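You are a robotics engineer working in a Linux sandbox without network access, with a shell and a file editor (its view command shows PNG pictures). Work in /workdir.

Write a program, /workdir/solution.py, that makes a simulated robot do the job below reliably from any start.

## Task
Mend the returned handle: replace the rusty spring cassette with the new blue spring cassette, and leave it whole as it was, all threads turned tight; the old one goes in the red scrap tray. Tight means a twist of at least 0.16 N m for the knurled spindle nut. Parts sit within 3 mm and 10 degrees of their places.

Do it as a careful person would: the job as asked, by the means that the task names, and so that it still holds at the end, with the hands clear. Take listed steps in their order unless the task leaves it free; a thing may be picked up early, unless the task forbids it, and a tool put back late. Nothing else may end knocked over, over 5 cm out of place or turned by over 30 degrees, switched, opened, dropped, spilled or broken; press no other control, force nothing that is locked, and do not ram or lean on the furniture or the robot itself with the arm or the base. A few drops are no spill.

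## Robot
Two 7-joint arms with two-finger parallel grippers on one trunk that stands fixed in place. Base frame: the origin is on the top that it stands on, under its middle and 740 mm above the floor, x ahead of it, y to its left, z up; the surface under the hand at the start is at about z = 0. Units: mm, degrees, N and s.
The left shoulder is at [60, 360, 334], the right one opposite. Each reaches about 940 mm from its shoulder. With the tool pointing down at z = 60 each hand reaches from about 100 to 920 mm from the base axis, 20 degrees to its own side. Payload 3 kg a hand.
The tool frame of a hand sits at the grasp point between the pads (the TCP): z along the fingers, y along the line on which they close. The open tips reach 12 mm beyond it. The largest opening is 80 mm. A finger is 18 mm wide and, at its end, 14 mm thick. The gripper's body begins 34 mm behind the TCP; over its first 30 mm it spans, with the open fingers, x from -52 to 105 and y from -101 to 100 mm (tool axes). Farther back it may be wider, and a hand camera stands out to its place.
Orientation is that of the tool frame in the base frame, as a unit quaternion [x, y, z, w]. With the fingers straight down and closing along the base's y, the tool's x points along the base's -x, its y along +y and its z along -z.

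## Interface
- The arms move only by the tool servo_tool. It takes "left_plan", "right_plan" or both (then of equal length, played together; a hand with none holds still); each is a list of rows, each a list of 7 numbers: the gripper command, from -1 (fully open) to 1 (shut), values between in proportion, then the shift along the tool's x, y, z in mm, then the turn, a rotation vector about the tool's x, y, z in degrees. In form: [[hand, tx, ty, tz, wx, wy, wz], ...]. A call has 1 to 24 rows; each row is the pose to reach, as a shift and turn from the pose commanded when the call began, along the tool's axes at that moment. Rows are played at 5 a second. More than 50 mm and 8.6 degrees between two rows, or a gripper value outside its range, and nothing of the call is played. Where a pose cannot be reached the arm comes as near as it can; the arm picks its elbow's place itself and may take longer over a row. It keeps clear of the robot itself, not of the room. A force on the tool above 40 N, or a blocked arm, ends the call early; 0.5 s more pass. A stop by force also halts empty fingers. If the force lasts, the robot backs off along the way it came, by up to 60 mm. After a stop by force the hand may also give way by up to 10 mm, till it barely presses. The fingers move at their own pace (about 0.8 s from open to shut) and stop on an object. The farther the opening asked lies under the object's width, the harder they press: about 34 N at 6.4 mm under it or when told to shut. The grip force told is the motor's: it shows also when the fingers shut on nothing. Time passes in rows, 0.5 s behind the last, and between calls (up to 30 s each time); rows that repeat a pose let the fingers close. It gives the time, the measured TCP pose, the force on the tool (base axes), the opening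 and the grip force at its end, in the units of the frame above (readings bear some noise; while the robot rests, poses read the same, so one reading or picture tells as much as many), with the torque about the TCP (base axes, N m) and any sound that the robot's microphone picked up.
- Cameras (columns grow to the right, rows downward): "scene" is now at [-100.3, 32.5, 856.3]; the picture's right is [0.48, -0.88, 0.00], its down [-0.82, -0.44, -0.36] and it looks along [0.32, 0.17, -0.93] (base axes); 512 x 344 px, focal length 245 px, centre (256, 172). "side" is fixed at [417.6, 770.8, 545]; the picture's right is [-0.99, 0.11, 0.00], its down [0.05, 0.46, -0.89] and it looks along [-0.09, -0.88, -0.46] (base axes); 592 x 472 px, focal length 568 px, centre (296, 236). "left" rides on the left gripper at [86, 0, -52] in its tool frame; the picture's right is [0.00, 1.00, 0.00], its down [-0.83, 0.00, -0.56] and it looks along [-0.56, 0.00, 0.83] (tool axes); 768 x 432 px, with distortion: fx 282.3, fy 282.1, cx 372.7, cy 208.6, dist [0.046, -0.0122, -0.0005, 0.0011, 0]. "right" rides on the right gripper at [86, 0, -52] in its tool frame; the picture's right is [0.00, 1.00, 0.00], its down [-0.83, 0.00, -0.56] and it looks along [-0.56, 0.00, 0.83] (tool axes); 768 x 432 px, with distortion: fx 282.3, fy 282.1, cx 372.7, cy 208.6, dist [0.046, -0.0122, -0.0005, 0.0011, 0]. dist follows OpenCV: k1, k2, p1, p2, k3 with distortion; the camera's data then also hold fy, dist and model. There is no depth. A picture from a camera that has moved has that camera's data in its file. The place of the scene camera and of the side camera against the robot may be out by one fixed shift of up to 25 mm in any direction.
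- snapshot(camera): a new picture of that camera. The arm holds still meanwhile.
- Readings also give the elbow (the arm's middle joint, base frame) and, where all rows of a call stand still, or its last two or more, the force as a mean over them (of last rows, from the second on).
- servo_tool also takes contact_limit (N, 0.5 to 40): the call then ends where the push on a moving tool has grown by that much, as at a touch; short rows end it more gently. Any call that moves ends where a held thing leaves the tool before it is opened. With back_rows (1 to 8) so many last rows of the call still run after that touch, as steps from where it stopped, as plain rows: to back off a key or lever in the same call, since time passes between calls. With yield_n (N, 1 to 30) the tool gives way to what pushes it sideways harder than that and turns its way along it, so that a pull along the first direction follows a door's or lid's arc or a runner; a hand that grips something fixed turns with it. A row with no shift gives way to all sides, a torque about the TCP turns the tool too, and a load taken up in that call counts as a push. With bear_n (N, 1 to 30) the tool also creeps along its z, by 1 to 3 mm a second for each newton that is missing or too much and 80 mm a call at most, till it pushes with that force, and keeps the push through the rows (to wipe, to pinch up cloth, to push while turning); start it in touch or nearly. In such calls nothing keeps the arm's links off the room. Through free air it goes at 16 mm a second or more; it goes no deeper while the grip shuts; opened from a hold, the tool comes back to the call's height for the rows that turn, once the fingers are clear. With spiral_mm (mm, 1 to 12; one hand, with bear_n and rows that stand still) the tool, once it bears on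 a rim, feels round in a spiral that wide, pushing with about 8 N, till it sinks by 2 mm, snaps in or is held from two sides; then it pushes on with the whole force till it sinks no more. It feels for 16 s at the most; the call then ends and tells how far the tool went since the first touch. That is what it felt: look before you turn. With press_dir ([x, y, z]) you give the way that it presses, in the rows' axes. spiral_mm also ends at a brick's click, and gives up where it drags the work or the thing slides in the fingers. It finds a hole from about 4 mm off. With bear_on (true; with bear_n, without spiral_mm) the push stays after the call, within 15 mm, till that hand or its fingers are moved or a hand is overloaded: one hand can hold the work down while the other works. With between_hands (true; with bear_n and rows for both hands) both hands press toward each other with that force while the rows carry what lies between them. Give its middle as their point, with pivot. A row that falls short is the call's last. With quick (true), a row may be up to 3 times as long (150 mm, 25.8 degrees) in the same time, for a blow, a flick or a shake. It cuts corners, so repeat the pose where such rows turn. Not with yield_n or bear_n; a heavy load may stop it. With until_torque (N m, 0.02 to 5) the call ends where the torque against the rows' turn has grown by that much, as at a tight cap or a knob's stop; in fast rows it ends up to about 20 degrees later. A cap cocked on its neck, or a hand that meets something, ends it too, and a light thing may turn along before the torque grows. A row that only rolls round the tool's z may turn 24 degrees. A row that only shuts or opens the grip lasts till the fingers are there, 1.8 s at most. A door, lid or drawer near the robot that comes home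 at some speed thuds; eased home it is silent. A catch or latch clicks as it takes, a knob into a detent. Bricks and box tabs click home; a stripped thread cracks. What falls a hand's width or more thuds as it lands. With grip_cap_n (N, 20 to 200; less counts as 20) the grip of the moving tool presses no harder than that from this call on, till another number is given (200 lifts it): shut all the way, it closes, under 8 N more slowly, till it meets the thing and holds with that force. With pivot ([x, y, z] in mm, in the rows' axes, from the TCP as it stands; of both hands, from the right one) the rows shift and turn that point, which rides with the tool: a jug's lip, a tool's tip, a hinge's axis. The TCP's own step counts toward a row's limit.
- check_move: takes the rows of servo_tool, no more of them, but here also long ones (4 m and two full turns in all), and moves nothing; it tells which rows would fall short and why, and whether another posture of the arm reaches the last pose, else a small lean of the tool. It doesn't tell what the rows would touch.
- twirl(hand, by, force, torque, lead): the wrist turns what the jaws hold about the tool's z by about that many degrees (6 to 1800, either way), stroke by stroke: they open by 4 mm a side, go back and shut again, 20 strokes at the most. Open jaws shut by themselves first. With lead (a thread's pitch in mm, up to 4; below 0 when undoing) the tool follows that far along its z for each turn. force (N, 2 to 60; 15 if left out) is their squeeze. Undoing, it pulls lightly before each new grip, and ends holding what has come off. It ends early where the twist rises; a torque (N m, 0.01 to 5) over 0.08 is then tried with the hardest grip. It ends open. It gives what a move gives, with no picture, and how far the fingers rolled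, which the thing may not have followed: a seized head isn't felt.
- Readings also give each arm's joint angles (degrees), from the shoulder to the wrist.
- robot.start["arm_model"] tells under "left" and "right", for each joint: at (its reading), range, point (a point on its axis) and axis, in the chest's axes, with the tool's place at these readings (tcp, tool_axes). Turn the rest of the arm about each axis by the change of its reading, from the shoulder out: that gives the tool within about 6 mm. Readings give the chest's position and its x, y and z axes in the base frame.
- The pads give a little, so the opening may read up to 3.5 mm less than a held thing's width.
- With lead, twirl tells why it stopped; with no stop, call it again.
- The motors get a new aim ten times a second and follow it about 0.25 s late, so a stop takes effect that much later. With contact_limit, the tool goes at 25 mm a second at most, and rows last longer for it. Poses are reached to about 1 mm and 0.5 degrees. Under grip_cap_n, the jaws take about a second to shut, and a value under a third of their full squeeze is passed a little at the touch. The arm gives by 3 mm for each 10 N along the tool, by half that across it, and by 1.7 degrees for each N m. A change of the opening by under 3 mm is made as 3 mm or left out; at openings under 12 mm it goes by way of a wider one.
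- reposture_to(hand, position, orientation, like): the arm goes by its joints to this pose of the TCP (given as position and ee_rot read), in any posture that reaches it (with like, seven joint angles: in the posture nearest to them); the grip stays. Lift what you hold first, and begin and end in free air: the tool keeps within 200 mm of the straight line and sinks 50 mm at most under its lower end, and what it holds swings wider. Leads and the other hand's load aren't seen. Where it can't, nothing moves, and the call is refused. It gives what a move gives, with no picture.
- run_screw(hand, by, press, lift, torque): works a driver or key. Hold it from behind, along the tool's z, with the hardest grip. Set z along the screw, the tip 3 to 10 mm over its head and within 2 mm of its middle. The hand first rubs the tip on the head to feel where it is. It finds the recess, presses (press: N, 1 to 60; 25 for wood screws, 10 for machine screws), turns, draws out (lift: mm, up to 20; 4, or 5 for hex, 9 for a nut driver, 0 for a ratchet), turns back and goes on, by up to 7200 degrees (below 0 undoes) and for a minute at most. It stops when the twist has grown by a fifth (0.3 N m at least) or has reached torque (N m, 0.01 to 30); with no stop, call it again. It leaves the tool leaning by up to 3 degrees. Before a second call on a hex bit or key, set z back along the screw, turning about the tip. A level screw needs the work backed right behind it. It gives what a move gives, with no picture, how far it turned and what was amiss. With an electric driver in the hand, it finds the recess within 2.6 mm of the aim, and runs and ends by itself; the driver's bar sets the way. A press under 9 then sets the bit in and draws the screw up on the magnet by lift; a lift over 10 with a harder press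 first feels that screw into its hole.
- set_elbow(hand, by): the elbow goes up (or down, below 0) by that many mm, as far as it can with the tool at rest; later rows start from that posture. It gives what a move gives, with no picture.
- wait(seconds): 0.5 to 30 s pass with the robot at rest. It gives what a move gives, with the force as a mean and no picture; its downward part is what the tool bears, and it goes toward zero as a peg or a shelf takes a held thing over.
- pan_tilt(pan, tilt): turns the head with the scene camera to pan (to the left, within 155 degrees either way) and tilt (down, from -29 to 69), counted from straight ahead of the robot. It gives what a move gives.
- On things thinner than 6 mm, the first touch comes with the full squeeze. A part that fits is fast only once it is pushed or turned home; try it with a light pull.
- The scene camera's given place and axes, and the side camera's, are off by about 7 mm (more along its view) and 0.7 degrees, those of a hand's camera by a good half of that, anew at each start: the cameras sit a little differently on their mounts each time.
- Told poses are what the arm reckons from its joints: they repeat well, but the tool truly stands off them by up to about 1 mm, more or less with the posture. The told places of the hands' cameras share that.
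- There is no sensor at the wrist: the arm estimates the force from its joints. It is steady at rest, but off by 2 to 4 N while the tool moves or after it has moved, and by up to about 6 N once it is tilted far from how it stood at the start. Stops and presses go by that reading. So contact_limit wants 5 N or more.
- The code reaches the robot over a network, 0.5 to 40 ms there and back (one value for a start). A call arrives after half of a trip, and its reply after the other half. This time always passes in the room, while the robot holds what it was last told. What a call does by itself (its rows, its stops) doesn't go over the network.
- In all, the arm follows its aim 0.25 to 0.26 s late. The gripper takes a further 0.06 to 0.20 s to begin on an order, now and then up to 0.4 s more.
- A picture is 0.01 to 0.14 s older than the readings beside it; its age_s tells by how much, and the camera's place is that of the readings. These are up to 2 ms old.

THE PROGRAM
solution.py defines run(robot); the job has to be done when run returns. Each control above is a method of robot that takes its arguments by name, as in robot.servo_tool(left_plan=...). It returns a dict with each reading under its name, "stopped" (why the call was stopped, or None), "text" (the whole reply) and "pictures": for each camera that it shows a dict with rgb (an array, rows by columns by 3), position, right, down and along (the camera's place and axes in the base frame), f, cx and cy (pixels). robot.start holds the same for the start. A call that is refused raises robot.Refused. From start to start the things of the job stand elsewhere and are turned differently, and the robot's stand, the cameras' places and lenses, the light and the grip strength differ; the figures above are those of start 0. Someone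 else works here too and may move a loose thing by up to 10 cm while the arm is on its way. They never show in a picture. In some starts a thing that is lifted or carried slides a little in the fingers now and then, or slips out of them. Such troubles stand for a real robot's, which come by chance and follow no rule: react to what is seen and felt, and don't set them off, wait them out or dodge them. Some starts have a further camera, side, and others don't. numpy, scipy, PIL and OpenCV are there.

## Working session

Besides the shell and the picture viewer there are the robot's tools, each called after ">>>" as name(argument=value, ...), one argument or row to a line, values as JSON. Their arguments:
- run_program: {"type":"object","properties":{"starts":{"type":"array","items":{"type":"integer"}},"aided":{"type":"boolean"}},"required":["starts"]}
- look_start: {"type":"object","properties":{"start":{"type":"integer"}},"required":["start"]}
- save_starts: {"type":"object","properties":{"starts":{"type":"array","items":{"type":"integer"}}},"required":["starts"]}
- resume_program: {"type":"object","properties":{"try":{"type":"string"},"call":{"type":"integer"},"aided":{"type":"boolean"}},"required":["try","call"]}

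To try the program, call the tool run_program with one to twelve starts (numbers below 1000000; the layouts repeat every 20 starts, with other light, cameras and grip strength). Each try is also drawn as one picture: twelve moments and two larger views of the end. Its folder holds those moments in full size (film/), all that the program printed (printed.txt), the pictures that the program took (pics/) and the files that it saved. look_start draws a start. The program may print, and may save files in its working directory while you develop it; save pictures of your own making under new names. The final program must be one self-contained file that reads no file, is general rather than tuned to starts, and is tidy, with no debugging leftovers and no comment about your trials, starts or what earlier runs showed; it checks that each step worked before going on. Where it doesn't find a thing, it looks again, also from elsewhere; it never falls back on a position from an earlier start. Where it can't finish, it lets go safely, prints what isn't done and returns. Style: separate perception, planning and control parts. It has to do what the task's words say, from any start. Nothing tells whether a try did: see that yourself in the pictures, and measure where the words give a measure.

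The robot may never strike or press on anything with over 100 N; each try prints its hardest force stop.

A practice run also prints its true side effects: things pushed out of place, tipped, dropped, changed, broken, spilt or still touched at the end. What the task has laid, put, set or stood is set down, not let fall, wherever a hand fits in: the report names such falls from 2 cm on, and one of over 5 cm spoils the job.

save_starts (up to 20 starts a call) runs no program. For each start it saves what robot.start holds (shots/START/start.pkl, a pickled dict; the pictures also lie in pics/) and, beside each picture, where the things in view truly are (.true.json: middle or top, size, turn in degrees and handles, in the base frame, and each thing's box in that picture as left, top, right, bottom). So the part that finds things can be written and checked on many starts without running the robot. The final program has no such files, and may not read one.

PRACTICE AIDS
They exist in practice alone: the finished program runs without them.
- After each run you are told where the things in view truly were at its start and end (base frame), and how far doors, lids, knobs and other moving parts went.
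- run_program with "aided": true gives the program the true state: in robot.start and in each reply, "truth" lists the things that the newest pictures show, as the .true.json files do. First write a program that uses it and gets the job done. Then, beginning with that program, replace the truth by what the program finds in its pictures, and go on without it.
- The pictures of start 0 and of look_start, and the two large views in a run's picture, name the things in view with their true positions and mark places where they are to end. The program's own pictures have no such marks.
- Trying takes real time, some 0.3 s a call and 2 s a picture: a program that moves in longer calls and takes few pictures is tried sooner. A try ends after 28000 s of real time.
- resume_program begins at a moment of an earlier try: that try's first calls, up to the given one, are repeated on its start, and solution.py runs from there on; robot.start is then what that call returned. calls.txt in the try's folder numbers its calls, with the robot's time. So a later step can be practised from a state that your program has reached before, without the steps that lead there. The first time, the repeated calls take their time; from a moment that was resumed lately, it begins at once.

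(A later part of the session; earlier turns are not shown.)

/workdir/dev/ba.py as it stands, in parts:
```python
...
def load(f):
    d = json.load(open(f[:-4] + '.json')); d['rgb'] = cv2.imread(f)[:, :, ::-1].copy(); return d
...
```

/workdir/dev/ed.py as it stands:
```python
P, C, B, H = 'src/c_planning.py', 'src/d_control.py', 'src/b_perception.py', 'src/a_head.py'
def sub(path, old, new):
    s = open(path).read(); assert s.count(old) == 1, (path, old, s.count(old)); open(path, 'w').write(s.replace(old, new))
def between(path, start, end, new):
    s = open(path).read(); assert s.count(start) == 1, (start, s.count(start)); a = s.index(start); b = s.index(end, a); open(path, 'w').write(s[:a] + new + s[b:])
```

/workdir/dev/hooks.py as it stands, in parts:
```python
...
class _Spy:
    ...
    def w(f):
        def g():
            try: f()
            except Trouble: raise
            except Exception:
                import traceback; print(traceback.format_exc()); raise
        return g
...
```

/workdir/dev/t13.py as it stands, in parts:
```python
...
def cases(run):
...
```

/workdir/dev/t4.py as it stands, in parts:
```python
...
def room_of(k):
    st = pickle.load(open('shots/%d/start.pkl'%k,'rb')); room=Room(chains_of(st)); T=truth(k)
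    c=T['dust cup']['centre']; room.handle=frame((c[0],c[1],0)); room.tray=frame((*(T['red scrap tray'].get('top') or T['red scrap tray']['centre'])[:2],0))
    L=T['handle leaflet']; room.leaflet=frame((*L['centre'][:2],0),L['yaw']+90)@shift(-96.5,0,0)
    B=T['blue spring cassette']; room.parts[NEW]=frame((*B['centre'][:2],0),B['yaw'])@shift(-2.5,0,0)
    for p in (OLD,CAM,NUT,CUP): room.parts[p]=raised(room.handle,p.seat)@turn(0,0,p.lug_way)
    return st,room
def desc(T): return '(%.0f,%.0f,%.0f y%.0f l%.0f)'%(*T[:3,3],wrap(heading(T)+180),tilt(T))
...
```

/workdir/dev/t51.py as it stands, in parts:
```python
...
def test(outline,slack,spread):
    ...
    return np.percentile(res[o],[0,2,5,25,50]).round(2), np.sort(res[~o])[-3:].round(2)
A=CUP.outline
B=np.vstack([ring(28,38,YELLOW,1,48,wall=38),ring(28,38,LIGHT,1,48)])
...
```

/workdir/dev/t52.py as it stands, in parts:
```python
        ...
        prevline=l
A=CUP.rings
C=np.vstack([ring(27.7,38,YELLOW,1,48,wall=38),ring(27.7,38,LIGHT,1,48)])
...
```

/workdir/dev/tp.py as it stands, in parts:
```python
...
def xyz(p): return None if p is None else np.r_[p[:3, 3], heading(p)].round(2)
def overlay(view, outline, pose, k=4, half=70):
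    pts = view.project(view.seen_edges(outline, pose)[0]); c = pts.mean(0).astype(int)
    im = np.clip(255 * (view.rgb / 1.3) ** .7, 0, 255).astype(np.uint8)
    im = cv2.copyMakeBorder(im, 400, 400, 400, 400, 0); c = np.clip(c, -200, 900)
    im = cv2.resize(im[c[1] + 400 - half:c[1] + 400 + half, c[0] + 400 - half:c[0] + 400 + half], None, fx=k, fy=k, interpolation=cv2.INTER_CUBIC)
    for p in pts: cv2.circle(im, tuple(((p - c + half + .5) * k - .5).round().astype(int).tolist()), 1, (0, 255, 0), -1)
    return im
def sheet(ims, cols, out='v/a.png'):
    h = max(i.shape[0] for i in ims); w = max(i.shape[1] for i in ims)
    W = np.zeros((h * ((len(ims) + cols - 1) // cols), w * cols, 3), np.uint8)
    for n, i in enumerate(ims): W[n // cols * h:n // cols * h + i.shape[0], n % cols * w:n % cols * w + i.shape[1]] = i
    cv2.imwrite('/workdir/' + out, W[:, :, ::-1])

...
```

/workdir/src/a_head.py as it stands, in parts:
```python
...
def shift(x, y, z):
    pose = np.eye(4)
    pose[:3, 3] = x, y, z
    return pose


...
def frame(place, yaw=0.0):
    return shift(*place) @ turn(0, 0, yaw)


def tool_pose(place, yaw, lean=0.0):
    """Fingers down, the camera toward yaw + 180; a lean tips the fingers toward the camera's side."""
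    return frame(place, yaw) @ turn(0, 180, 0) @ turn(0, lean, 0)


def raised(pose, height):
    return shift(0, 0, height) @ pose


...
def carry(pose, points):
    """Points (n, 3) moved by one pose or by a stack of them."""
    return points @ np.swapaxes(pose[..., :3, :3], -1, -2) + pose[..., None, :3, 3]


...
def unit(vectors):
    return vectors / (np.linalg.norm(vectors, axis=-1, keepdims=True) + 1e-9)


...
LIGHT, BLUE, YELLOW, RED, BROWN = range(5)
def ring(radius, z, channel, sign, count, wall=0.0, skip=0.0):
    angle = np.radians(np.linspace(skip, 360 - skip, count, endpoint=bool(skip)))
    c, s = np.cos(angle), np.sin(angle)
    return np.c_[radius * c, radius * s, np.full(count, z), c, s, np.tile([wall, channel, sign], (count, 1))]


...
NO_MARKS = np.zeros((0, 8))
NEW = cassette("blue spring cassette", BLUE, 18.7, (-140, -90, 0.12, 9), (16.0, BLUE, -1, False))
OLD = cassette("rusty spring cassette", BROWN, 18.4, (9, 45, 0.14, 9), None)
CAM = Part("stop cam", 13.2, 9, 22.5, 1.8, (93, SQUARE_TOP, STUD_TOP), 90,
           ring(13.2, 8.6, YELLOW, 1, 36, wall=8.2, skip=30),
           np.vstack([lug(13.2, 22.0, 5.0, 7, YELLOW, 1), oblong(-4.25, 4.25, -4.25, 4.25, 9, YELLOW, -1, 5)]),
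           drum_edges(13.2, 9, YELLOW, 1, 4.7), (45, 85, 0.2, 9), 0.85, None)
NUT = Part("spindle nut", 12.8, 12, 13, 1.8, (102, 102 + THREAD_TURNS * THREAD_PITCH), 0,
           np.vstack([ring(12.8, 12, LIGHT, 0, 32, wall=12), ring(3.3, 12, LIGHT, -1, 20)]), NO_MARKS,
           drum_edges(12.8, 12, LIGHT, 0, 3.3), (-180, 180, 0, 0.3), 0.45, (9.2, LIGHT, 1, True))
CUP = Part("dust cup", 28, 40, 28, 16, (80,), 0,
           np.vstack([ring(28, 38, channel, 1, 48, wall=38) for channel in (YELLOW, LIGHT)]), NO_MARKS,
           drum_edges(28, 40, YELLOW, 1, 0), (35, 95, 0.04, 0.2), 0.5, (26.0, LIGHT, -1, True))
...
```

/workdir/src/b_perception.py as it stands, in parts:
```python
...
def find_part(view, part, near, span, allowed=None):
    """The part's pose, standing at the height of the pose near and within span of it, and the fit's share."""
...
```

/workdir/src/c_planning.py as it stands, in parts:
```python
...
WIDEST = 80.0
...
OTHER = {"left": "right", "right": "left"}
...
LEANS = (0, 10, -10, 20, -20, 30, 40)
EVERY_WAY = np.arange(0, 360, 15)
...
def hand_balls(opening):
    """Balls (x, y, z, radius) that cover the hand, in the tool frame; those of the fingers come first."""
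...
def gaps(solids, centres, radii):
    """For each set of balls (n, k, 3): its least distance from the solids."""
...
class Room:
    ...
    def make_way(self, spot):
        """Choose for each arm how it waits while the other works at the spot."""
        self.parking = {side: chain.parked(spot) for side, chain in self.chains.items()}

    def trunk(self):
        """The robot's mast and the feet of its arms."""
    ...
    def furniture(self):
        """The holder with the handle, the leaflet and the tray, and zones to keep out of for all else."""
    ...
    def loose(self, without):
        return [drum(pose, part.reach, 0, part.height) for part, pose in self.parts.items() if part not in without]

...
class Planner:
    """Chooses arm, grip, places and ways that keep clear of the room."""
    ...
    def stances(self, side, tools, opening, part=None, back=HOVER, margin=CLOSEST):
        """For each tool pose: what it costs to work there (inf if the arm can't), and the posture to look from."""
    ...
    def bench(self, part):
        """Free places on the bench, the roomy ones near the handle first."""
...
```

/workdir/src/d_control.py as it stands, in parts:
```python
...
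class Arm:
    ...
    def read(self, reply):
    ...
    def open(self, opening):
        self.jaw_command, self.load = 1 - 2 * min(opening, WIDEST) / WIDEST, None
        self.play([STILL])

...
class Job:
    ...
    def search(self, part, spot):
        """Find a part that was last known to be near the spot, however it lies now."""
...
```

```bash
cd /workdir && python3 - <<'EOF'
src=open('dev/t52.py').read().split("A=CUP.rings")[0]
exec(src); bench=cases
src=open('dev/t51.py').read().split("A=CUP.outline")[0]
exec(src)
rng=np.random.default_rng(0); offs=rng.uniform(-6,6,(len(bench),2))
for ry,rl,zl in ((27.7,27.7,38.5),(27.7,27.4,39),(27.7,27.2,39.3),(27.9,27.5,38.7),(27.5,27.5,38.7)):
    o=np.vstack([ring(ry,38,YELLOW,1,48,wall=38),ring(rl,zl,LIGHT,1,48)])
    part=dataclasses.replace(CUP,rings=o); R=[]
    for c,off in zip(bench,offs):
        p,s=find_part(c['v'],part,shift(*(c['p']+[*off,0])),12)
        R.append((s,np.hypot(*(p[:2,3]-c['true'][:2])),c['tt']))
    R=np.array(R); up=R[:,2]<5; w=bench[R[:,0].argmin()]
    print(ry,rl,zl,'bench',np.percentile(R[up,0],[0,1,2,5,25,50]).round(2),'err',np.percentile(R[up,1],[50,90,98,100]).round(1),w['run'],w['call'],'spindle',*test(o,1,.4))
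EOF
```

```text
27.7 27.7 38.5 bench [0.49 0.54 0.68 0.71 0.77 0.79] err [0.8 1.6 1.9 2.4] 043_start130 57 spindle [0.6  0.65 0.67 0.71 0.75] [0.08 0.09 0.11]
27.7 27.4 39 bench [0.42 0.45 0.47 0.53 0.6  0.66] err [0.9 1.9 2.2 3. ] 043_start130 57 spindle [0.56 0.58 0.61 0.68 0.71] [0.07 0.09 0.09]
27.7 27.2 39.3 bench [0.4  0.41 0.42 0.45 0.53 0.57] err [0.9 1.9 2.5 3.2] 035_start57 194 spindle [0.41 0.49 0.54 0.6  0.65] [0.07 0.07 0.09]
27.9 27.5 38.7 bench [0.46 0.53 0.59 0.61 0.71 0.77] err [0.8 1.7 2.1 2.6] 043_start130 57 spindle [0.56 0.62 0.64 0.7  0.74] [0.08 0.08 0.11]
27.5 27.5 38.7 bench [0.41 0.43 0.46 0.5  0.57 0.62] err [0.8 1.8 2.1 2.6] 043_start130 57 spindle [0.52 0.57 0.61 0.68 0.72] [0.07 0.08 0.1 ]
```

```bash
cd /workdir && python3 - <<'EOF'
src=open('dev/t52.py').read().split("A=CUP.rings")[0]
exec(src); bench=cases
src=open('dev/t51.py').read().split("A=CUP.outline")[0]
exec(src)
rng=np.random.default_rng(0); offs=rng.uniform(-6,6,(len(bench),2))
for ry,rl,zl in ((27.7,28,38.3),(27.9,27.9,38.5),(27.7,27.8,38.3)):
    o=np.vstack([ring(ry,38,YELLOW,1,48,wall=38),ring(rl,zl,LIGHT,1,48)])
    part=dataclasses.replace(CUP,rings=o); R=[]; P=[]
    for c,off in zip(bench,offs):
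        p,s=find_part(c['v'],part,shift(*(c['p']+[*off,0])),12); P.append(p)
        R.append((s,np.hypot(*(p[:2,3]-c['true'][:2])),c['tt']))
    R=np.array(R); up=R[:,2]<5; w=bench[R[:,0].argmin()]
    print(ry,rl,zl,'bench',np.percentile(R[up,0],[0,1,2,5,25,50]).round(2),'err',np.percentile(R[up,1],[50,90,98,100]).round(1),w['run'],w['call'],'spindle',*test(o,1,.4))
sheet([overlay(bench[i]['v'],o,P[i],k=2,half=100) for i in np.argsort(R[:,0])[:3]],3)
EOF
```

```text
27.7 28 38.3 bench [0.55 0.64 0.69 0.73 0.77 0.8 ] err [0.8 1.5 1.7 2.2] 043_start130 69 spindle [0.6  0.62 0.65 0.7  0.74] [0.08 0.1  0.1 ]
27.9 27.9 38.5 bench [0.53 0.64 0.69 0.74 0.78 0.8 ] err [0.8 1.6 1.9 2.3] 043_start130 69 spindle [0.62 0.65 0.67 0.71 0.75] [0.08 0.09 0.1 ]
27.7 27.8 38.3 bench [0.51 0.6  0.7  0.73 0.78 0.8 ] err [0.7 1.5 1.8 2.2] 043_start130 57 spindle [0.62 0.65 0.67 0.71 0.76] [0.08 0.09 0.1 ]
```

View /workdir/v/a.png

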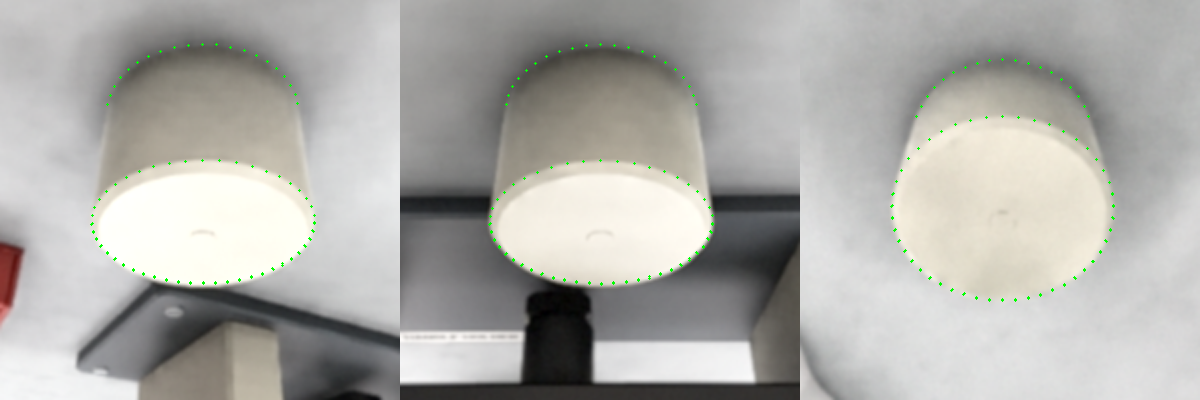

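```bash
cd /workdir && python3 - <<'EOF'
exec(open('dev/ed.py').read())
sub(H,"""           np.vstack([ring(28, 38, channel, 1, 48, wall=38) for channel in (YELLOW, LIGHT)]), NO_MARKS,""",
"""           np.vstack([ring(27.9, 38, YELLOW, 1, 48, wall=38), ring(27.9, 38.5, LIGHT, 1, 48)]), NO_MARKS,""")
EOF
cat dev/t43.py; cat dev/t46.py | head -50; cat dev/slips.py | head -40
```

```text
# coverage: a part on its rim against the leaflet
import sys; sys.path.insert(0,'/workdir/dev')
exec(open('/workdir/dev/t4.py').read().split("if __name__")[0])
tot=[]; t0=time.time()
for k in map(int,sys.argv[1:]):
    st,room=room_of(k); P=Planner(room); fit=P.fitter(); room.parts.pop(CUP); room.parts[OLD]=raised(room.tray,4); room.parts[NEW]=raised(room.handle,80); row=''
    for y in (-180,-90,0,90,180):
        for dev in (-30,0,30):
            p=room.leaflet@shift(-10.5,y,12.8); room.parts[NUT]=p@turn(0,0,90+dev)@turn(0,90,0)@shift(0,0,-6); room.fallen.add(NUT); room.make_way(p[:3,3])
            leg=P.next_leg(NUT,P.spindle(NUT),fit); tot.append(leg is not None); row+='#' if leg else '.'
        row+=' '
    print(k,row,'gap %.0f dy %.0f'%tuple((room.leaflet-room.handle)[:2,3]),flush=True)
print(np.mean(tot),(time.time()-t0)/len(tot))
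import sys; sys.path.insert(0,'/workdir/dev')
exec(open('/workdir/dev/t4.py').read().split("if __name__")[0])
PARTS={p.name:p for p in (NEW,OLD,CAM,NUT,CUP)}
for s,lie in ((14,((261,113,86),0,0)),):
    st,room=room_of(s); c=pickle.load(open(f'runs/041_start{s}/cases.pkl','rb'))[-1]
    room.handle,room.tray,room.leaflet=c['handle'],c['tray'],c['leaflet']; room.parts={PARTS[n]:q for n,q in c['parts'].items()}
    room.parts[NUT]=frame(lie[0],lie[2])@turn(0,lie[1],0)@shift(0,0,-6); room.fallen={NUT} if lie[1] else set(); P=Planner(room); fit=P.fitter(); room.make_way(np.array(lie[0],float))
    t=time.time(); leg=P.next_leg(NUT,P.plate(NUT),fit); o=None if leg else P.hindrance(NUT,P.plate(NUT),fit)
    print(s,leg and desc(leg.tool(room.parts[NUT])),o and o.name,'%.1fs'%(time.time()-t))
    if o:
        l=P.next_leg(o,P.bench(o),fit); print('   to',xyz(P.best_place(l.side,o,l.grip,l.goal)[1]))
for part in (NUT,CAM):
  for s in (14,6):
    st,room=room_of(s); P=Planner(room); fit=P.fitter(); room.parts.pop(CUP); room.parts.pop(NUT); row=[]
    for y in (66,72,78,84,88,92,100,110,116):
        p=room.handle@shift(10,y,0); room.parts[part]=raised(p,room.floor(p[None,:3,3])[0])@turn(0,0,40); leg=P.next_leg(part,P.plate(part),fit)
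        row.append('%d:%s'%(y,leg and 'l%.0f/%.0f'%(tilt(leg.tool(room.parts[part])),leg.aside)))
    print(part.name,s,*row)
import re,glob,sys
rows=[]
for f in sorted(x for a in sys.argv[1:] for x in glob.glob('/workdir/runs/%s*/printed.txt'%a)):
    L=open(f).read().split('\n'); hx=None; part=None; shut=None; prev=None
    for i,l in enumerate(L):
        m=re.search(r'calibrate .*-> \((\S+) (\S+)',l)
        if m and hx is None: hx=(float(m[1]),float(m[2]))
        m=re.search(r"^  leg (.{4})",l)
        if m: part=m[1]
        m=re.search(r'#(\d+) (\d+)s [lr] (\S+) .*?\((\S+) (\S+) (\S+) y',l)
        if not m: continue
        p=[float(m[k]) for k in (4,5,6)]
        if 'grip_c' in l: shut=(int(m[1]),int(m[2]),p)
        if 'left the tool' in l and hx:
            t=next((re.search(r'TRUE \[(\S+), (\S+), (\S+)\] y\S+ t(\d+)',x) for x in L[i:i+70] if 'TRUE [' in x and part in x),None)
            print(f.split('/')[-2][:3]+'_'+f.split('/')[-2][9:],'#'+m[1],part,m[3][:6],'+%dc %ds'%(int(m[1])-shut[0],int(m[2])-shut[1]),'(%d %d %d)>(%d %d %d)'%(prev[0]-hx[0],prev[1]-hx[1],prev[2],p[0]-hx[0],p[1]-hx[1],p[2]),t and 'L(%d %d %d) t%s'%(float(t[1])-hx[0],float(t[2])-hx[1],float(t[3]),t[4]))
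        prev=p
```

```bash
cd /workdir && python3 dev/slips.py 01 02 03 04 | grep "spin\|stop" | cut -c1-140; cat dev/t4.py | head -30
```

```text
016_3 #72 stop repos +3c 2s (0 0 139)>(0 -58 139) L(1 -58 85) t0
024_0 #213 spin servo8 +1c 2s (0 53 93)>(0 53 131) L(0 55 86) t0
024_10 #218 stop servo8 +1c 1s (0 -57 93)>(0 -58 121) L(0 -54 85) t0
026_11 #84 stop servo6 +1c 1s (-1 0 106)>(-1 0 138) L(-1 -49 86) t5
026_8 #108 stop servo5 +2c 3s (0 0 139)>(0 -7 139) L(0 4 98) t0
030_5 #84 spin repos +3c 7s (13 -47 150)>(-129 1 149) None
031_10 #90 spin repos +2c 6s (16 48 137)>(106 -129 58) None
031_8 #66 spin servo8 +1c 2s (0 53 92)>(0 53 132) None
032_6 #50 spin servo3 +1c 2s (0 0 125)>(-1 0 138) L(0 0 114) t0
033_10 #162 spin repos +10c 13s (-8 -248 200)>(73 -249 200) L(107 -257 6) t0
033_3 #214 stop repos +4c 10s (-2 -176 253)>(-32 -244 81) L(-32 -247 5) t0
034_24 #142 stop servo8 +1c 2s (4 -63 94)>(3 -63 125) L(-1 -60 85) t0
034_27 #137 stop repos +4c 5s (0 -58 138)>(0 -57 149) L(-10 -63 85) t0
034_39 #61 stop servo6 +1c 1s (0 0 106)>(0 0 137) L(0 5 98) t0
035_55 #197 spin servo8 +1c 2s (0 55 93)>(0 54 124) L(0 55 86) t0
038_80 #311 spin repos +2c 4s (1 53 140)>(-1 0 140) L(68 5 6) t180
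038_80 #499 spin servo2 +1c 1s (99 -250 14)>(99 -250 59) L(102 -216 6) t180
040_4 #219 spin servo8 +1c 2s (0 51 93)>(0 52 126) L(-1 52 86) t0
040_4 #251 spin servo8 +1c 2s (-1 54 94)>(-1 54 139) L(130 -253 13) t90
041_8 #229 spin servo8 +1c 1s (0 54 94)>(0 55 118) L(0 54 86) t0
043_132 #165 spin servo8 +1c 1s (1 51 94)>(1 51 131) L(-51 63 16) t0
exec(open('/workdir/dev/tp.py').read())
def truth(k):
    T={}
    for f in glob.glob('shots/%d/pics/*.true.json'%k):
        for t in json.load(open(f))['things']: T[t['name']]=t
    return T
def room_of(k):
    st = pickle.load(open('shots/%d/start.pkl'%k,'rb')); room=Room(chains_of(st)); T=truth(k)
    c=T['dust cup']['centre']; room.handle=frame((c[0],c[1],0)); room.tray=frame((*(T['red scrap tray'].get('top') or T['red scrap tray']['centre'])[:2],0))
    L=T['handle leaflet']; room.leaflet=frame((*L['centre'][:2],0),L['yaw']+90)@shift(-96.5,0,0)
    B=T['blue spring cassette']; room.parts[NEW]=frame((*B['centre'][:2],0),B['yaw'])@shift(-2.5,0,0)
    for p in (OLD,CAM,NUT,CUP): room.parts[p]=raised(room.handle,p.seat)@turn(0,0,p.lug_way)
    return st,room
def desc(T): return '(%.0f,%.0f,%.0f y%.0f l%.0f)'%(*T[:3,3],wrap(heading(T)+180),tilt(T))
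if __name__=='__main__':
  for k in map(int,sys.argv[1:]):
    st,room=room_of(k); P=Planner(room); t=time.time(); fit=P.fitter(); print('==',k,fit,xyz(room.handle),'leaf',xyz(room.leaflet), 'new',xyz(room.parts[NEW]))
    for part,goal in [(CUP,P.bench),(NUT,P.plate),(CAM,P.plate),(OLD,P.tray),(NEW,P.spindle),(CAM,P.spindle),(NUT,P.spindle),(CUP,P.spindle)]:
        g=goal(part)
        for n in range(3):
            t=time.time(); room.make_way(room.parts[part][:3,3]); leg=P.next_leg(part,g,fit)
            if leg is None: print('   NONE',part.name); break
            src=leg.tool(room.parts[part]); c,q=P.stances(leg.side,src[None],leg.opening,part)
            c2,place,q2=P.best_place(leg.side,part,leg.grip,leg.goal,q[0]); room.parts.pop(part)
            way=P.route(leg.side,q[0],q2,part.opening); room.parts[part]=place
            if part in (NEW,OLD,CUP) or leg.cost>1 or way is None: print('   %-5s %-5s %.1f'%(part.name[:5],leg.side,leg.cost),desc(src),round(leg.aside),'->',desc(place@leg.grip),q[0].round(),q2.round(),'hops',way and len(way),'%.1fs'%(time.time()-t))
            if leg.goal is g: break
```

```bash
cd /workdir && cat > dev/t53.py <<'EOF'
import sys; sys.path.insert(0,'/workdir/dev')
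exec(open('/workdir/dev/t4.py').read().split("if __name__")[0])
PARTS={p.name:p for p in (NEW,OLD,CAM,NUT,CUP)}
st,room=room_of(12); c=pickle.load(open('runs/043_start132/cases.pkl','rb'))[-1]
room.handle,room.tray,room.leaflet=c['handle'],c['tray'],c['leaflet']; room.parts={PARTS[n]:q for n,q in c['parts'].items()}
print({p.name:xyz(q) for p,q in room.parts.items()})
room.parts[NUT]=frame((248.5,42.5,8)); P=Planner(room); room.make_way(np.array([248,42,8.]))
names=['trunk']*len(room.trunk())+['foot','plate','knob','stud','c1','c1t','c2','c2t','z1','z2','z3','leaf','leafb','t','t','t','t']+['loose']*9
solids=room.trunk()+room.furniture()+room.loose([NUT])
for lean in (20,30,40,45,50,55):
  for opening,aside in ((NUT.opening,0),(NUT.opening-10,0)):
    grips,costs=P.grips(NUT,lean,True,np.arange(0,360,5)); tools=room.parts[NUT]@grips
    B=hand_balls(opening); 
    G=np.array([[gaps([s],carry(tools,b[:,:3]),b[:,3]) for s in solids] for b in (B[:16],B[16:])]); G[0,len(room.trunk())]=99
    floor=(carry(tools,B[16:,:3])[...,2]-B[16:,3]).min(1)
    g=np.minimum(G.min((0,1)),floor); i=g.argmax(); w=np.unravel_index(G[:,:,i].argmin(),G.shape[:2])
    print(lean,opening,'best gap %.1f'%g[i],desc(tools[i]),['fingers','body'][w[0]],names[w[1]],'floor %.1f'%floor[i],[np.round(P.stances(s,tools[i][None],opening,NUT,margin=-50)[0],1) for s in OTHER])
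EOF
python3 dev/t53.py
```

```text
{'dust cup': array([139.91, -80.44,   0.  ,   0.  ]), 'rusty spring cassette': array([304.39, 258.43,   4.  ,   1.81]), 'blue spring cassette': array([299.1 , -20.03,  80.  , -89.59]), 'stop cam': array([299.1 , -20.03,  93.  ,  89.92])}
20 45.6 best gap -6.0 (245,42,24 y-175 l20) body c2 floor 38.5 [array([20.4]), array([19.4])]
20 35.6 best gap -6.0 (245,42,24 y-175 l20) body c2 floor 38.5 [array([20.4]), array([19.4])]
30 45.6 best gap -2.4 (244,42,25 y-170 l30) fingers knob floor 29.1 [array([12.8]), array([12.5])]
30 35.6 best gap -2.6 (244,42,25 y-170 l30) fingers c2 floor 29.1 [array([14.1]), array([13.8])]
40 45.6 best gap -4.3 (243,42,25 y-175 l40) fingers knob floor 19.0 [array([15.3]), array([15.1])]
40 35.6 best gap -1.8 (243,41,25 y-170 l40) fingers knob floor 19.0 [array([12.6]), array([12.6])]
45 45.6 best gap -5.6 (242,42,26 y-180 l45) fingers c2 floor 13.7 [array([19.1]), array([18.6])]
45 35.6 best gap -3.0 (242,41,26 y-170 l45) fingers knob floor 13.7 [array([12.]), array([12.])]
50 45.6 best gap -5.1 (242,42,25 y-180 l50) fingers c2 floor 8.4 [array([18.1]), array([17.9])]
50 35.6 best gap -4.4 (242,41,25 y-170 l50) body trunk floor 8.4 [array([25.4]), array([25.4])]
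55 45.6 best gap -9.4 (241,43,25 y175 l55) body trunk floor 3.0 [array([26.2]), array([25.8])]
55 35.6 best gap -7.9 (241,44,25 y165 l55) fingers c2 floor 3.0 [array([25.3]), array([24.5])]
```

```bash
cd /workdir && for d in runs/03[3-9]_* runs/04[03]_*; do if grep -q "^Stopped" $d/printed.txt; then echo "$d: $(grep 'Trying again' $d/printed.txt | cut -c1-50 | head -3 | tr '\n' '|') $(grep ^Stopped $d/printed.txt | cut -c1-70) $(grep -o 'TRUE.*' $d/printed.txt | tail -1) $(grep -m1 -o '\-> (.\{14\}' $d/printed.txt)"; fi; done; ls -d runs/03[3-9]_* runs/04[03]_* | wc -l
```

```text
runs/033_start0: The dust cup: it has slipped out of the fingers. T|The spindle nut: forced drop. Trying again.|The stop cam: forced drop. Trying again.| Stopped: too many mishaps with the spindle nut. Not done: fit the nut  TRUE [193.0, 5.0, 86.0] y-145.0 t180 -> (199.8 -69.7 0.
runs/033_start10: The dust cup: forced drop. Trying again.|The spindle nut: forced drop. Trying again.|The spindle nut: the hand fell short of its place.| Stopped: no arm can carry the stop cam to its place. Not done: take of TRUE [215.0, -51.0, 87.0] y-114.0 t10 -> (199.9 -20.2 0.
runs/033_start14: The dust cup: forced drop. Trying again.|The spindle nut: forced drop. Trying again.| Stopped: no arm can carry the spindle nut to its place. Not done: take TRUE [455.0, 131.0, 13.0] y25.0 t90 -> (250.4 30.0 0.0
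runs/033_start17: The dust cup: forced drop. Trying again.|The spindle nut: forced drop. Trying again.|The stop cam: forced drop. Trying again.| Stopped: no arm can carry the rusty spring cassette to its place. Not  TRUE [250.0, -23.0, 87.0] y-90.0 t0 -> (249.4 -19.2 0.
runs/033_start3: The dust cup: forced drop. Trying again.|The spindle nut: forced drop. Trying again.|The stop cam: forced drop. Trying again.| Stopped: the stop cam is not to be seen. Not done: take off the stop c TRUE [268.0, -318.0, 5.0] y116.0 t0 -> (300.4 -70.3 0.
runs/033_start7: The dust cup: forced drop. Trying again.|The spindle nut: forced drop. Trying again.|The stop cam: forced drop. Trying again.| Stopped: no arm can carry the stop cam to its place. Not done: take of TRUE [300.0, -16.0, 98.0] y-90.0 t0 -> (300.1 -20.7 0.
runs/034_start36: The dust cup: it is not seen where it should be. T| Stopped: the dust cup is not to be seen. Not done: take off the dust c TRUE [300.0, 80.0, 100.0] y-90.0 t0 -> (300.0 200.2 0.
runs/035_start46: The rusty spring cassette: the tray has been moved|The blue spring cassette: the jaws did not close o| Stopped: the blue spring cassette is not to be seen. Not done: fit the TRUE [216.0, -17.0, 7.0] y-139.0 t0 -> (300.4 -19.0 0.
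runs/035_start54: The dust cup: something is in the way. Trying agai|The dust cup: something is in the way. Trying agai|The dust cup: something is in the way. Trying agai| Stopped: too many mishaps with the dust cup. Not done: take off the du TRUE [250.0, 30.0, 100.0] y-90.0 t0 -> (249.6 28.8 0.0
runs/039_start100: The rusty spring cassette: it has slipped out of t|The rusty spring cassette: it has slipped out of t|The blue spring cassette: the jaws did not close o| Stopped: no arm can carry the blue spring cassette to its place. Not d TRUE [-54.0, -110.0, 7.0] y37.0 t0 -> (199.9 -69.2 0.
runs/039_start93: The blue spring cassette: it has slipped out of th|The spindle nut: it does not turn tight. Trying ag| Stopped: no arm can carry the spindle nut to its place. Not done: fit  TRUE [461.0, -268.0, 13.0] y167.0 t90 -> (300.2 -120.9 0
runs/040_start4: The rusty spring cassette: it has slipped out of t|The spindle nut: it has slipped out of the fingers|The spindle nut: it has slipped out of the fingers| Stopped: no arm can carry the spindle nut to its place. Not done: fit  TRUE [430.0, -272.0, 13.0] y-90.0 t90 -> (299.9 -18.9 0.
runs/043_start121: The dust cup: it is not seen where it should be. T|The dust cup: it is not seen where it should be. T|The dust cup: it is not seen where it should be. T| Stopped: too many mishaps with the dust cup. Not done: press on the du TRUE [300.0, -20.0, 100.0] y-75.0 t0 -> (299.9 -21.8 0.
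runs/043_start132: The blue spring cassette: the jaws did not close o|The spindle nut: it has slipped out of the fingers| Stopped: no arm can carry the spindle nut to its place. Not done: fit  TRUE [248.0, 43.0, 16.0] y-58.0 t0 -> (299.9 -20.6 0.
83
```

```bash
cd /workdir && cat > dev/t54.py <<'EOF'
# coverage of a flat nut beside the holder
import sys; sys.path.insert(0,'/workdir/dev')
exec(open('/workdir/dev/t4.py').read().split("if __name__")[0])
part={'nut':NUT,'cam':CAM,'new':NEW}[sys.argv[1]]
def feasible(P,room,opening,margin,leans,ways,yaws):
    for way,lean in itertools.product(ways,leans):
        grips,_=P.grips(part,lean,True,yaws); op=WIDEST if way else opening
        tools=room.parts[part]@grips@shift(0,way*(op/2-3.5-part.radius),0)
        for s in OTHER:
            if np.isfinite(P.stances(s,tools,op,part,margin=margin)[0]).any(): return True
    return False
fine=np.arange(0,360,5); tot=collections=[]
for k in map(int,sys.argv[2:]):
    st,room=room_of(k); P=Planner(room); room.parts.pop(CUP); room.parts[OLD]=raised(room.tray,4); room.parts[NEW]=raised(room.handle,80)
    print(k,xyz(room.handle),'leaflet gap %.0f'%(room.leaflet-room.handle)[0,3])
    for x in (100,80,68,58,48,-48,-58,-68,-80,-100):
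        row=''
        for y in range(-120,121,15):
            p=room.handle@shift(x,y,0); r=part.radius
            if (abs(x)<50+r and 86-r<abs(y)<114+r) or (-80-r<x<0 and abs(y)<13+r-8) or abs(x)<32+r: row+=' '; continue
            room.parts[part]=raised(p,room.floor(p[None,:3,3])[0]); room.make_way(p[:3,3])
            if feasible(P,room,part.opening,3,LEANS,(0,),EVERY_WAY) or feasible(P,room,0,3,LEANS,(-1,1),fine): c='#'
            elif feasible(P,room,2*r+7,3,(20,25,30,35,40,45,50),(0,),fine): c='n'
            elif feasible(P,room,2*r+7,0,(20,25,30,35,40,45,50),(0,),fine): c='0'
            elif feasible(P,room,2*r+7,-2,(20,25,30,35,40,45,50),(0,),fine): c='2'
            else: c='.'
            row+=c; tot.append(c)
        print('%5d |%s|'%(x,row),flush=True)
print({c:tot.count(c) for c in set(tot)})
EOF
(timeout 560 python3 dev/t54.py nut 12 0 5 > v/c1.txt &  timeout 560 python3 dev/t54.py nut 2 6 17 > v/c2.txt; wait); paste v/c1.txt v/c2.txt
```

```text
12 [300. -20.   0.   0.] leaflet gap 181	2 [250. -20.   0.   0.] leaflet gap 95
  100 |#################|	  100 |................2|
   80 |#################|	   80 |................#|
   68 |########0########|	   68 |................#|
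   58 |    0002.2000    |	   58 |    ........2    |
   48 |    2#n020n#2    |	   48 |    .......0.    |
  -48 |    ...   ...    |	  -48 |    ...   ...    |
  -58 |    02.   .22    |	  -58 |    2..   ..2    |
  -68 |#####0.   .0#####|	  -68 |##n#n..   ..0n0##|
  -80 |#######   #######|	  -80 |###nn0.   .200###|
 -100 |#################|	
0 [200. -70.   0.   0.] leaflet gap 188	
  100 |#################|	
   80 |#################|	
   68 |#################|	
   58 |    0002.2000    |	
   48 |    2#n000n#2    |	
  -48 |    ...   ...    |	
  -58 |    2..   ...    |	
  -68 |..02...   ......2|	
```

```bash
cd /workdir && cat > dev/t55.py <<'EOF'
# coverage of raking
import sys; sys.path.insert(0,'/workdir/dev')
exec(open('/workdir/dev/t4.py').read().split("if __name__")[0])
part={'nut':NUT,'cam':CAM,'new':NEW}[sys.argv[1]]
def rakeable(P,room,margin=3):
    top=room.parts[part]@shift(0,0,part.height)
    tools=np.array([tool_pose(top[:3,3],yaw,lean)@shift(9*np.sign(lean),0,-12) for yaw in EVERY_WAY for lean in (0,-10,-20,10,20,30,40,50)])
    outs=unit(-tools[:,:3,2]*[1,1,0])*(part.radius-6)
    tools[:,:3,3]+=outs
    return any(np.isfinite(P.stances(s,tools,0,part,margin=margin)[0]).any() for s in OTHER)
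tot=[]
for k in map(int,sys.argv[2:]):
    st,room=room_of(k); P=Planner(room); room.parts.pop(CUP); room.parts[OLD]=raised(room.tray,4); room.parts[NEW]=raised(room.handle,80)
    print(k,xyz(room.handle)[:2],'gap %.0f'%(room.leaflet-room.handle)[0,3])
    for x in (100,80,68,58,48,-48,-58,-68,-80):
        row=''
        for y in range(-120,121,15):
            p=room.handle@shift(x,y,0); r=part.radius
            if (abs(x)<50+r and 86-r<abs(y)<114+r) or (-80-r<x<0 and abs(y)<13+r-8) or abs(x)<32+r: row+=' '; continue
            room.parts[part]=raised(p,room.floor(p[None,:3,3])[0]); room.make_way(p[:3,3])
            c='R' if rakeable(P,room) else '.'
            row+=c; tot.append(c)
        print('%5d |%s|'%(x,row),flush=True)
EOF
export OMP_NUM_THREADS=1 OPENBLAS_NUM_THREADS=1; (timeout 560 python3 dev/t55.py nut 12 0 5 > v/c1.txt &  timeout 560 python3 dev/t55.py nut 2 6 17 > v/c2.txt; wait); paste v/c1.txt v/c2.txt
```

```text
12 [300. -20.] gap 181	2 [250. -20.] gap 95
  100 |RRRRRRRRRRRRRRRRR|	  100 |................R|
   80 |RRRRRRRRRRRRRRRRR|	   80 |................R|
   68 |RRRRRRRRRRRRRRRRR|	   68 |................R|
   58 |    RRRR.RRRR    |	   58 |    .........    |
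   48 |    RRRRRRRRR    |	   48 |    .........    |
  -48 |    RR.   .RR    |	  -48 |    RR.   ...    |
  -58 |    RR.   .RR    |	  -58 |    RR.   .RR    |
  -68 |RRRRRR.   .RRRRRR|	  -68 |RRRRRR.   ..RRRRR|
  -80 |RRRRRRR   RRRRRRR|	  -80 |RRRRRR.   .RRRRRR|
0 [200. -70.] gap 188	6 [300. -20.] gap 108
  100 |RRRRRRRRRRRRRRRRR|	  100 |.................|
   80 |RRRRRRRRRRRRRRRRR|	   80 |.................|
   68 |RRRRRRRRRRRRRRRRR|	   68 |...R.............|
   58 |    RRRR.RRRR    |	   58 |    .........    |
   48 |    RRRRRRRRR    |	   48 |    .........    |
  -48 |    ...   ...    |	  -48 |    RR.   .RR    |
  -58 |    ...   ...    |	  -58 |    RR.   .RR    |
  -68 |...R...   ......R|	  -68 |RRRRRR.   .RRRRRR|
  -80 |.......   .......|	  -80 |RRRRRRR   RRRRRRR|
5 [250.  80.] gap 114	17 [250. -20.] gap 152
  100 |.................|	  100 |R.RRRRRR.RRRRRR.R|
   80 |.................|	   80 |RRRRRRRR.RRRRRRRR|
   68 |.................|	   68 |RRRRRRR...RRRRRRR|
   58 |    .........    |	   58 |    RR.....RR    |
   48 |    .........    |	   48 |    .........    |
  -48 |    ...   .RR    |	  -48 |    RR.   ...    |
  -58 |    RR.   .RR    |	  -58 |    RR.   .RR    |
  -68 |R..RR..   .RRRR..|	  -68 |RRRRRR.   ..RRRRR|
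  -80 |RRRRRR.   .RRRR..|	  -80 |RRRRRR.   .RRRRRR|
```

```bash
cd /workdir && python3 - <<'EOF'
import re,glob,numpy as np
n=0; out=[]
for f in sorted(glob.glob('runs/02[4-9]_*/printed.txt')+glob.glob('runs/03*_*/printed.txt')+glob.glob('runs/04[03]_*/printed.txt')):
    T=open(f).read()
    if 'TRUE' not in T: continue
    n+=1; h=re.search(r'calibrate .*-> \((\S+) (\S+)',T)
    if not h: continue
    h=np.array([float(h[1]),float(h[2])]); P=[]
    for l in T.split('\n'):
        m=re.search(r'blue spri.*TRUE \[(\S+), (\S+), (\S+)\]',l)
        if m: P.append(np.array([float(m[1]),float(m[2])]))
        if 'grip_c' in l and P and re.search(r' op3[4-9]\.| op4[0-4]\.',l):
            q=re.search(r'\((\S+) (\S+) (\S+) y',l)
            if np.hypot(float(q[1])-P[-1][0],float(q[2])-P[-1][1])<35 and float(q[3])<40: break
    if P and np.linalg.norm(P[-1]-P[0])>10: print(f.split('/')[1],P[0],P[-1],'d %.0f'%np.linalg.norm(P[-1]-P[0]),'rel handle',(P[-1]-h).round())
print(n)
EOF
```

```text
034_start27 [ 293. -276.] [ 358. -279.] d 65 rel handle [  59. -260.]
035_start46 [212.  18.] [216. -17.] d 35 rel handle [-84.   2.]
035_start58 [ 359. -122.] [340. -72.] d 53 rel handle [89. 97.]
039_start100 [  23. -157.] [ -54. -110.] d 90 rel handle [-254.  -41.]
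043_start132 [396.  30.] [411.  98.] d 70 rel handle [111. 119.]
043_start138 [ 359. -122.] [ 351. -172.] d 51 rel handle [100.  -3.]
110
```

```bash
cd /workdir && cat > dev/t56.py <<'EOF'
# moved blue: grip and rake coverage
import sys; sys.path.insert(0,'/workdir/dev')
exec(open('/workdir/dev/t4.py').read().split("if __name__")[0])
part=NEW
def rakeable(P,room,margin=3):
    top=room.parts[part]@shift(0,0,part.height)
    tools=np.array([tool_pose(top[:3,3],yaw,lean)@shift(9*np.sign(lean),0,-12) for yaw in EVERY_WAY for lean in (0,-10,-20,10,20,30,40,50)])
    tools[:,:3,3]+=unit(-tools[:,:3,2]*[1,1,0])*(part.radius-6)
    return any(np.isfinite(P.stances(s,tools,0,part,margin=margin)[0]).any() for s in OTHER)
def grippable(P,room):
    for way in (0,-1,1):
        op=WIDEST if way else part.opening
        tools=np.vstack([room.parts[part]@P.grips(part,lean,True,np.arange(0,360,5) if way else EVERY_WAY)[0] for lean in LEANS])@shift(0,way*(op/2-3.5-part.radius-2),0)
        if any(np.isfinite(P.stances(s,tools,op,part)[0]).any() for s in OTHER): return True
    return False
rng=np.random.default_rng(1); tot=[]
for k in map(int,sys.argv[1:]):
    st,room=room_of(k); P=Planner(room); room.parts.pop(CUP); room.parts[OLD]=raised(room.tray,4); p0=room.parts[NEW]; row=''; bad=[]
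    while len(row)<24:
        a=rng.uniform(0,360); p=frame(p0[:3,3],a)@shift(rng.uniform(30,100),0,0)
        solids=room.trunk()+room.furniture()[:-7]+room.furniture()[-6:]
        if gaps(solids,p[None,None,:3,3]+[0,0,6],24)[0]<3: continue
        room.parts[part]=p; room.make_way(p[:3,3])
        c='#' if grippable(P,room) else 'R' if rakeable(P,room) else '.'
        row+=c; tot.append(c)
        if c!='#': bad.append(c+'%d,%d'%tuple((p-room.handle)[:2,3]))
    print(k,xyz(room.handle)[:2],xyz(p0)[:2].round(),row,*bad[:6],flush=True)
print({c:tot.count(c) for c in set(tot)})
EOF
export OMP_NUM_THREADS=1 OPENBLAS_NUM_THREADS=1; (timeout 570 python3 dev/t56.py 0 1 2 3 4 5 6 7 8 9 > v/c1.txt &  timeout 570 python3 dev/t56.py 10 11 12 13 14 15 16 17 18 19 > v/c2.txt; wait); cat v/c1.txt v/c2.txt
```

```text
0 [200. -70.] [  21. -159.] #####R##############R### R-177,-156 R-235,-158
1 [300. -20.] [ 356. -273.] ########################
2 [250. -20.] [ 182. -261.] ########################
3 [300. -70.] [184. -85.] ########################
4 [300. -20.] [ 353. -226.] ########################
5 [250.  80.] [ 194. -249.] ##R##################### R-122,-326
6 [300. -20.] [213.  20.] ########################
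7 [300. -20.] [ 294. -274.] ########################
8 [250. -70.] [ 360. -180.] ########################
9 [300. -20.] [ 162. -212.] ##############R######### R-187,-219
{'R': 4, '#': 236}
10 [200. -20.] [ 334. -249.] ########################
11 [300. -20.] [ 363. -227.] ########################
12 [300. -20.] [398.  29.] ################R####.## R122,111 .129,96
13 [ 300. -120.] [ 131. -135.] ########################
14 [250.  30.] [ 252. -180.] ########################
15 [250.  30.] [  35. -110.] ##########.########R#.## .-284,-100 R-298,-96 .-168,-58
16 [300.  80.] [ 349. -199.] ########################
17 [250. -20.] [115.  26.] ###.#####.##########..#. .-145,-5 .-140,6 .-173,41 .-179,46 .-144,-17
18 [ 250. -170.] [ 360. -120.] ########################
19 [300.  30.] [ 183. -149.] ########################
{'#': 230, '.': 8, 'R': 2}
```

```bash
cd /workdir && cat dev/resume.py dev/ed.py dev/nutdrop.py; tail -8 runs/043_start132/calls.txt | cut -c1-150
```

```text
# ---- dev: go on from a moment of an earlier try with the nut lost ----
import pickle as _pk, re as _re, glob as _gl, json as _js
_RUN = '@RUN@'
def _load(f):
    d = _js.load(open(f[:-4] + '.json')); d['rgb'] = cv2.imread(f)[:, :, ::-1].copy(); return d
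_init3 = Job.__init__
def _init4(self, robot):
    st = _pk.load(open('/workdir/shots/%d/start.pkl' % (int(_RUN.split('start')[1]) % 20), 'rb'))
    print('has model', 'arm_model' in robot.start)
    for k in ('arm_model', 'chest position', 'chest axes'): robot.start.setdefault(k, st[k])
    _init3(self, robot)
    log = open('/workdir/runs/%s/printed.txt' % _RUN).read(); room = self.room
    c = [c for c in _pk.load(open('/workdir/runs/%s/cases.pkl' % _RUN, 'rb')) if 'nut' in c['part']][-1]
    room.handle, room.tray, room.leaflet = c['handle'], c['tray'], c['leaflet']
    room.parts = {p: c['parts'][p.name] for p in (NEW, OLD, CAM, CUP) if p.name in c['parts']}
    self.fitter = self.planner.fitter(); self.arm = self.arms[self.fitter]; self.surveying = False
    self.arm.calibrated, self.arm.mount_error = True, np.array(_re.search(r'calibrate \d \[(.*?)\]', log).group(1).split(), float)
    pics = sorted((f for f in _gl.glob('/workdir/runs/%s/pics/*.png' % _RUN) if '/000_' not in f), key=lambda f: int(f.split('/')[-1].split('_')[0]))
    for line in log.split('calibrate')[0].splitlines():
        m = _re.search(r' q(\[.*?\])', line)
        if m: q = np.array(eval(m.group(1)), float)
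        m = _re.search(r'look (left|right)', line)
        if m:
            v = View(_load(pics.pop(0)), np.zeros(6)); chain = room.chains[m.group(1)]
            self.first_views.append((m.group(1), q, v))
Job.__init__ = _init4
def _steps5(self):
    return [('find the nut', lambda: self.recover(NUT)), ('nut', lambda: self.bring(NUT, self.planner.spindle)), ('cup', lambda: self.bring(CUP, self.planner.spindle))]
Job.steps = _steps5
P, C, B, H = 'src/c_planning.py', 'src/d_control.py', 'src/b_perception.py', 'src/a_head.py'
def sub(path, old, new):
    s = open(path).read(); assert s.count(old) == 1, (path, old, s.count(old)); open(path, 'w').write(s.replace(old, new))
def between(path, start, end, new):
    s = open(path).read(); assert s.count(start) == 1, (start, s.count(start)); a = s.index(start); b = s.index(end, a); open(path, 'w').write(s[:a] + new + s[b:])


# ---- dev: let the nut fall again and again ----
def _drop(self, rng):
    leg = self.approach(NUT, self.planner.bench(NUT) if NUT not in self.room.stacked() else self.planner.plate(NUT)); self.take(NUT, leg)
    arm = self.arm; self.hover_over(self.planner.plate(NUT))
    arm.reach(shift(rng.choice([-1, 1, 1]) * rng.uniform(20, 33), rng.uniform(-15, 10), rng.uniform(0, 12)) @ arm.aim)
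    arm.open(NUT.opening); arm.play([STILL] * 10)
    h = self.room.handle[:3, 3]
    try: self.recover(NUT)
    finally:
        t = [t for n, t in _S['truth'].items() if 'nut' in n]
        print('LANDED', t and ((np.array(t[0]['centre']) - h).round(), 'tilt', t[0]['tilt']), 'found', NUT in self.room.parts and ((NUT.middle(self.room.parts[NUT]) - h).round(), round(tilt(self.room.parts[NUT]))), 'leaflet', (self.room.leaflet[:2, 3] - h[:2]).round(), '#%d' % _S['n'])
    self.bring(NUT, self.planner.plate)
_steps3 = Job.steps
def _steps4(self):
    s = _steps3(self); rng = np.random.default_rng(int(abs(self.arms['left'].pose[:3, 3].sum()) * 1000))
    def drop():
        try: _drop(self, rng)
        except Mishap as m: print('The dev drop:', m, 'Trying again.'); self.recover(NUT); self.bring(NUT, self.planner.plate)
    return s[:3] + [('drop %d' % i, drop) for i in range(3)]
Job.steps = _steps4
217 558.7 s snapshot
218 561.8 s reposture_to
219 561.8 s snapshot
220 580.0 s servo_tool
221 580.9 s reposture_to
222 582.6 s reposture_to
223 584.9 s reposture_to
224 586.6 s reposture_to
```

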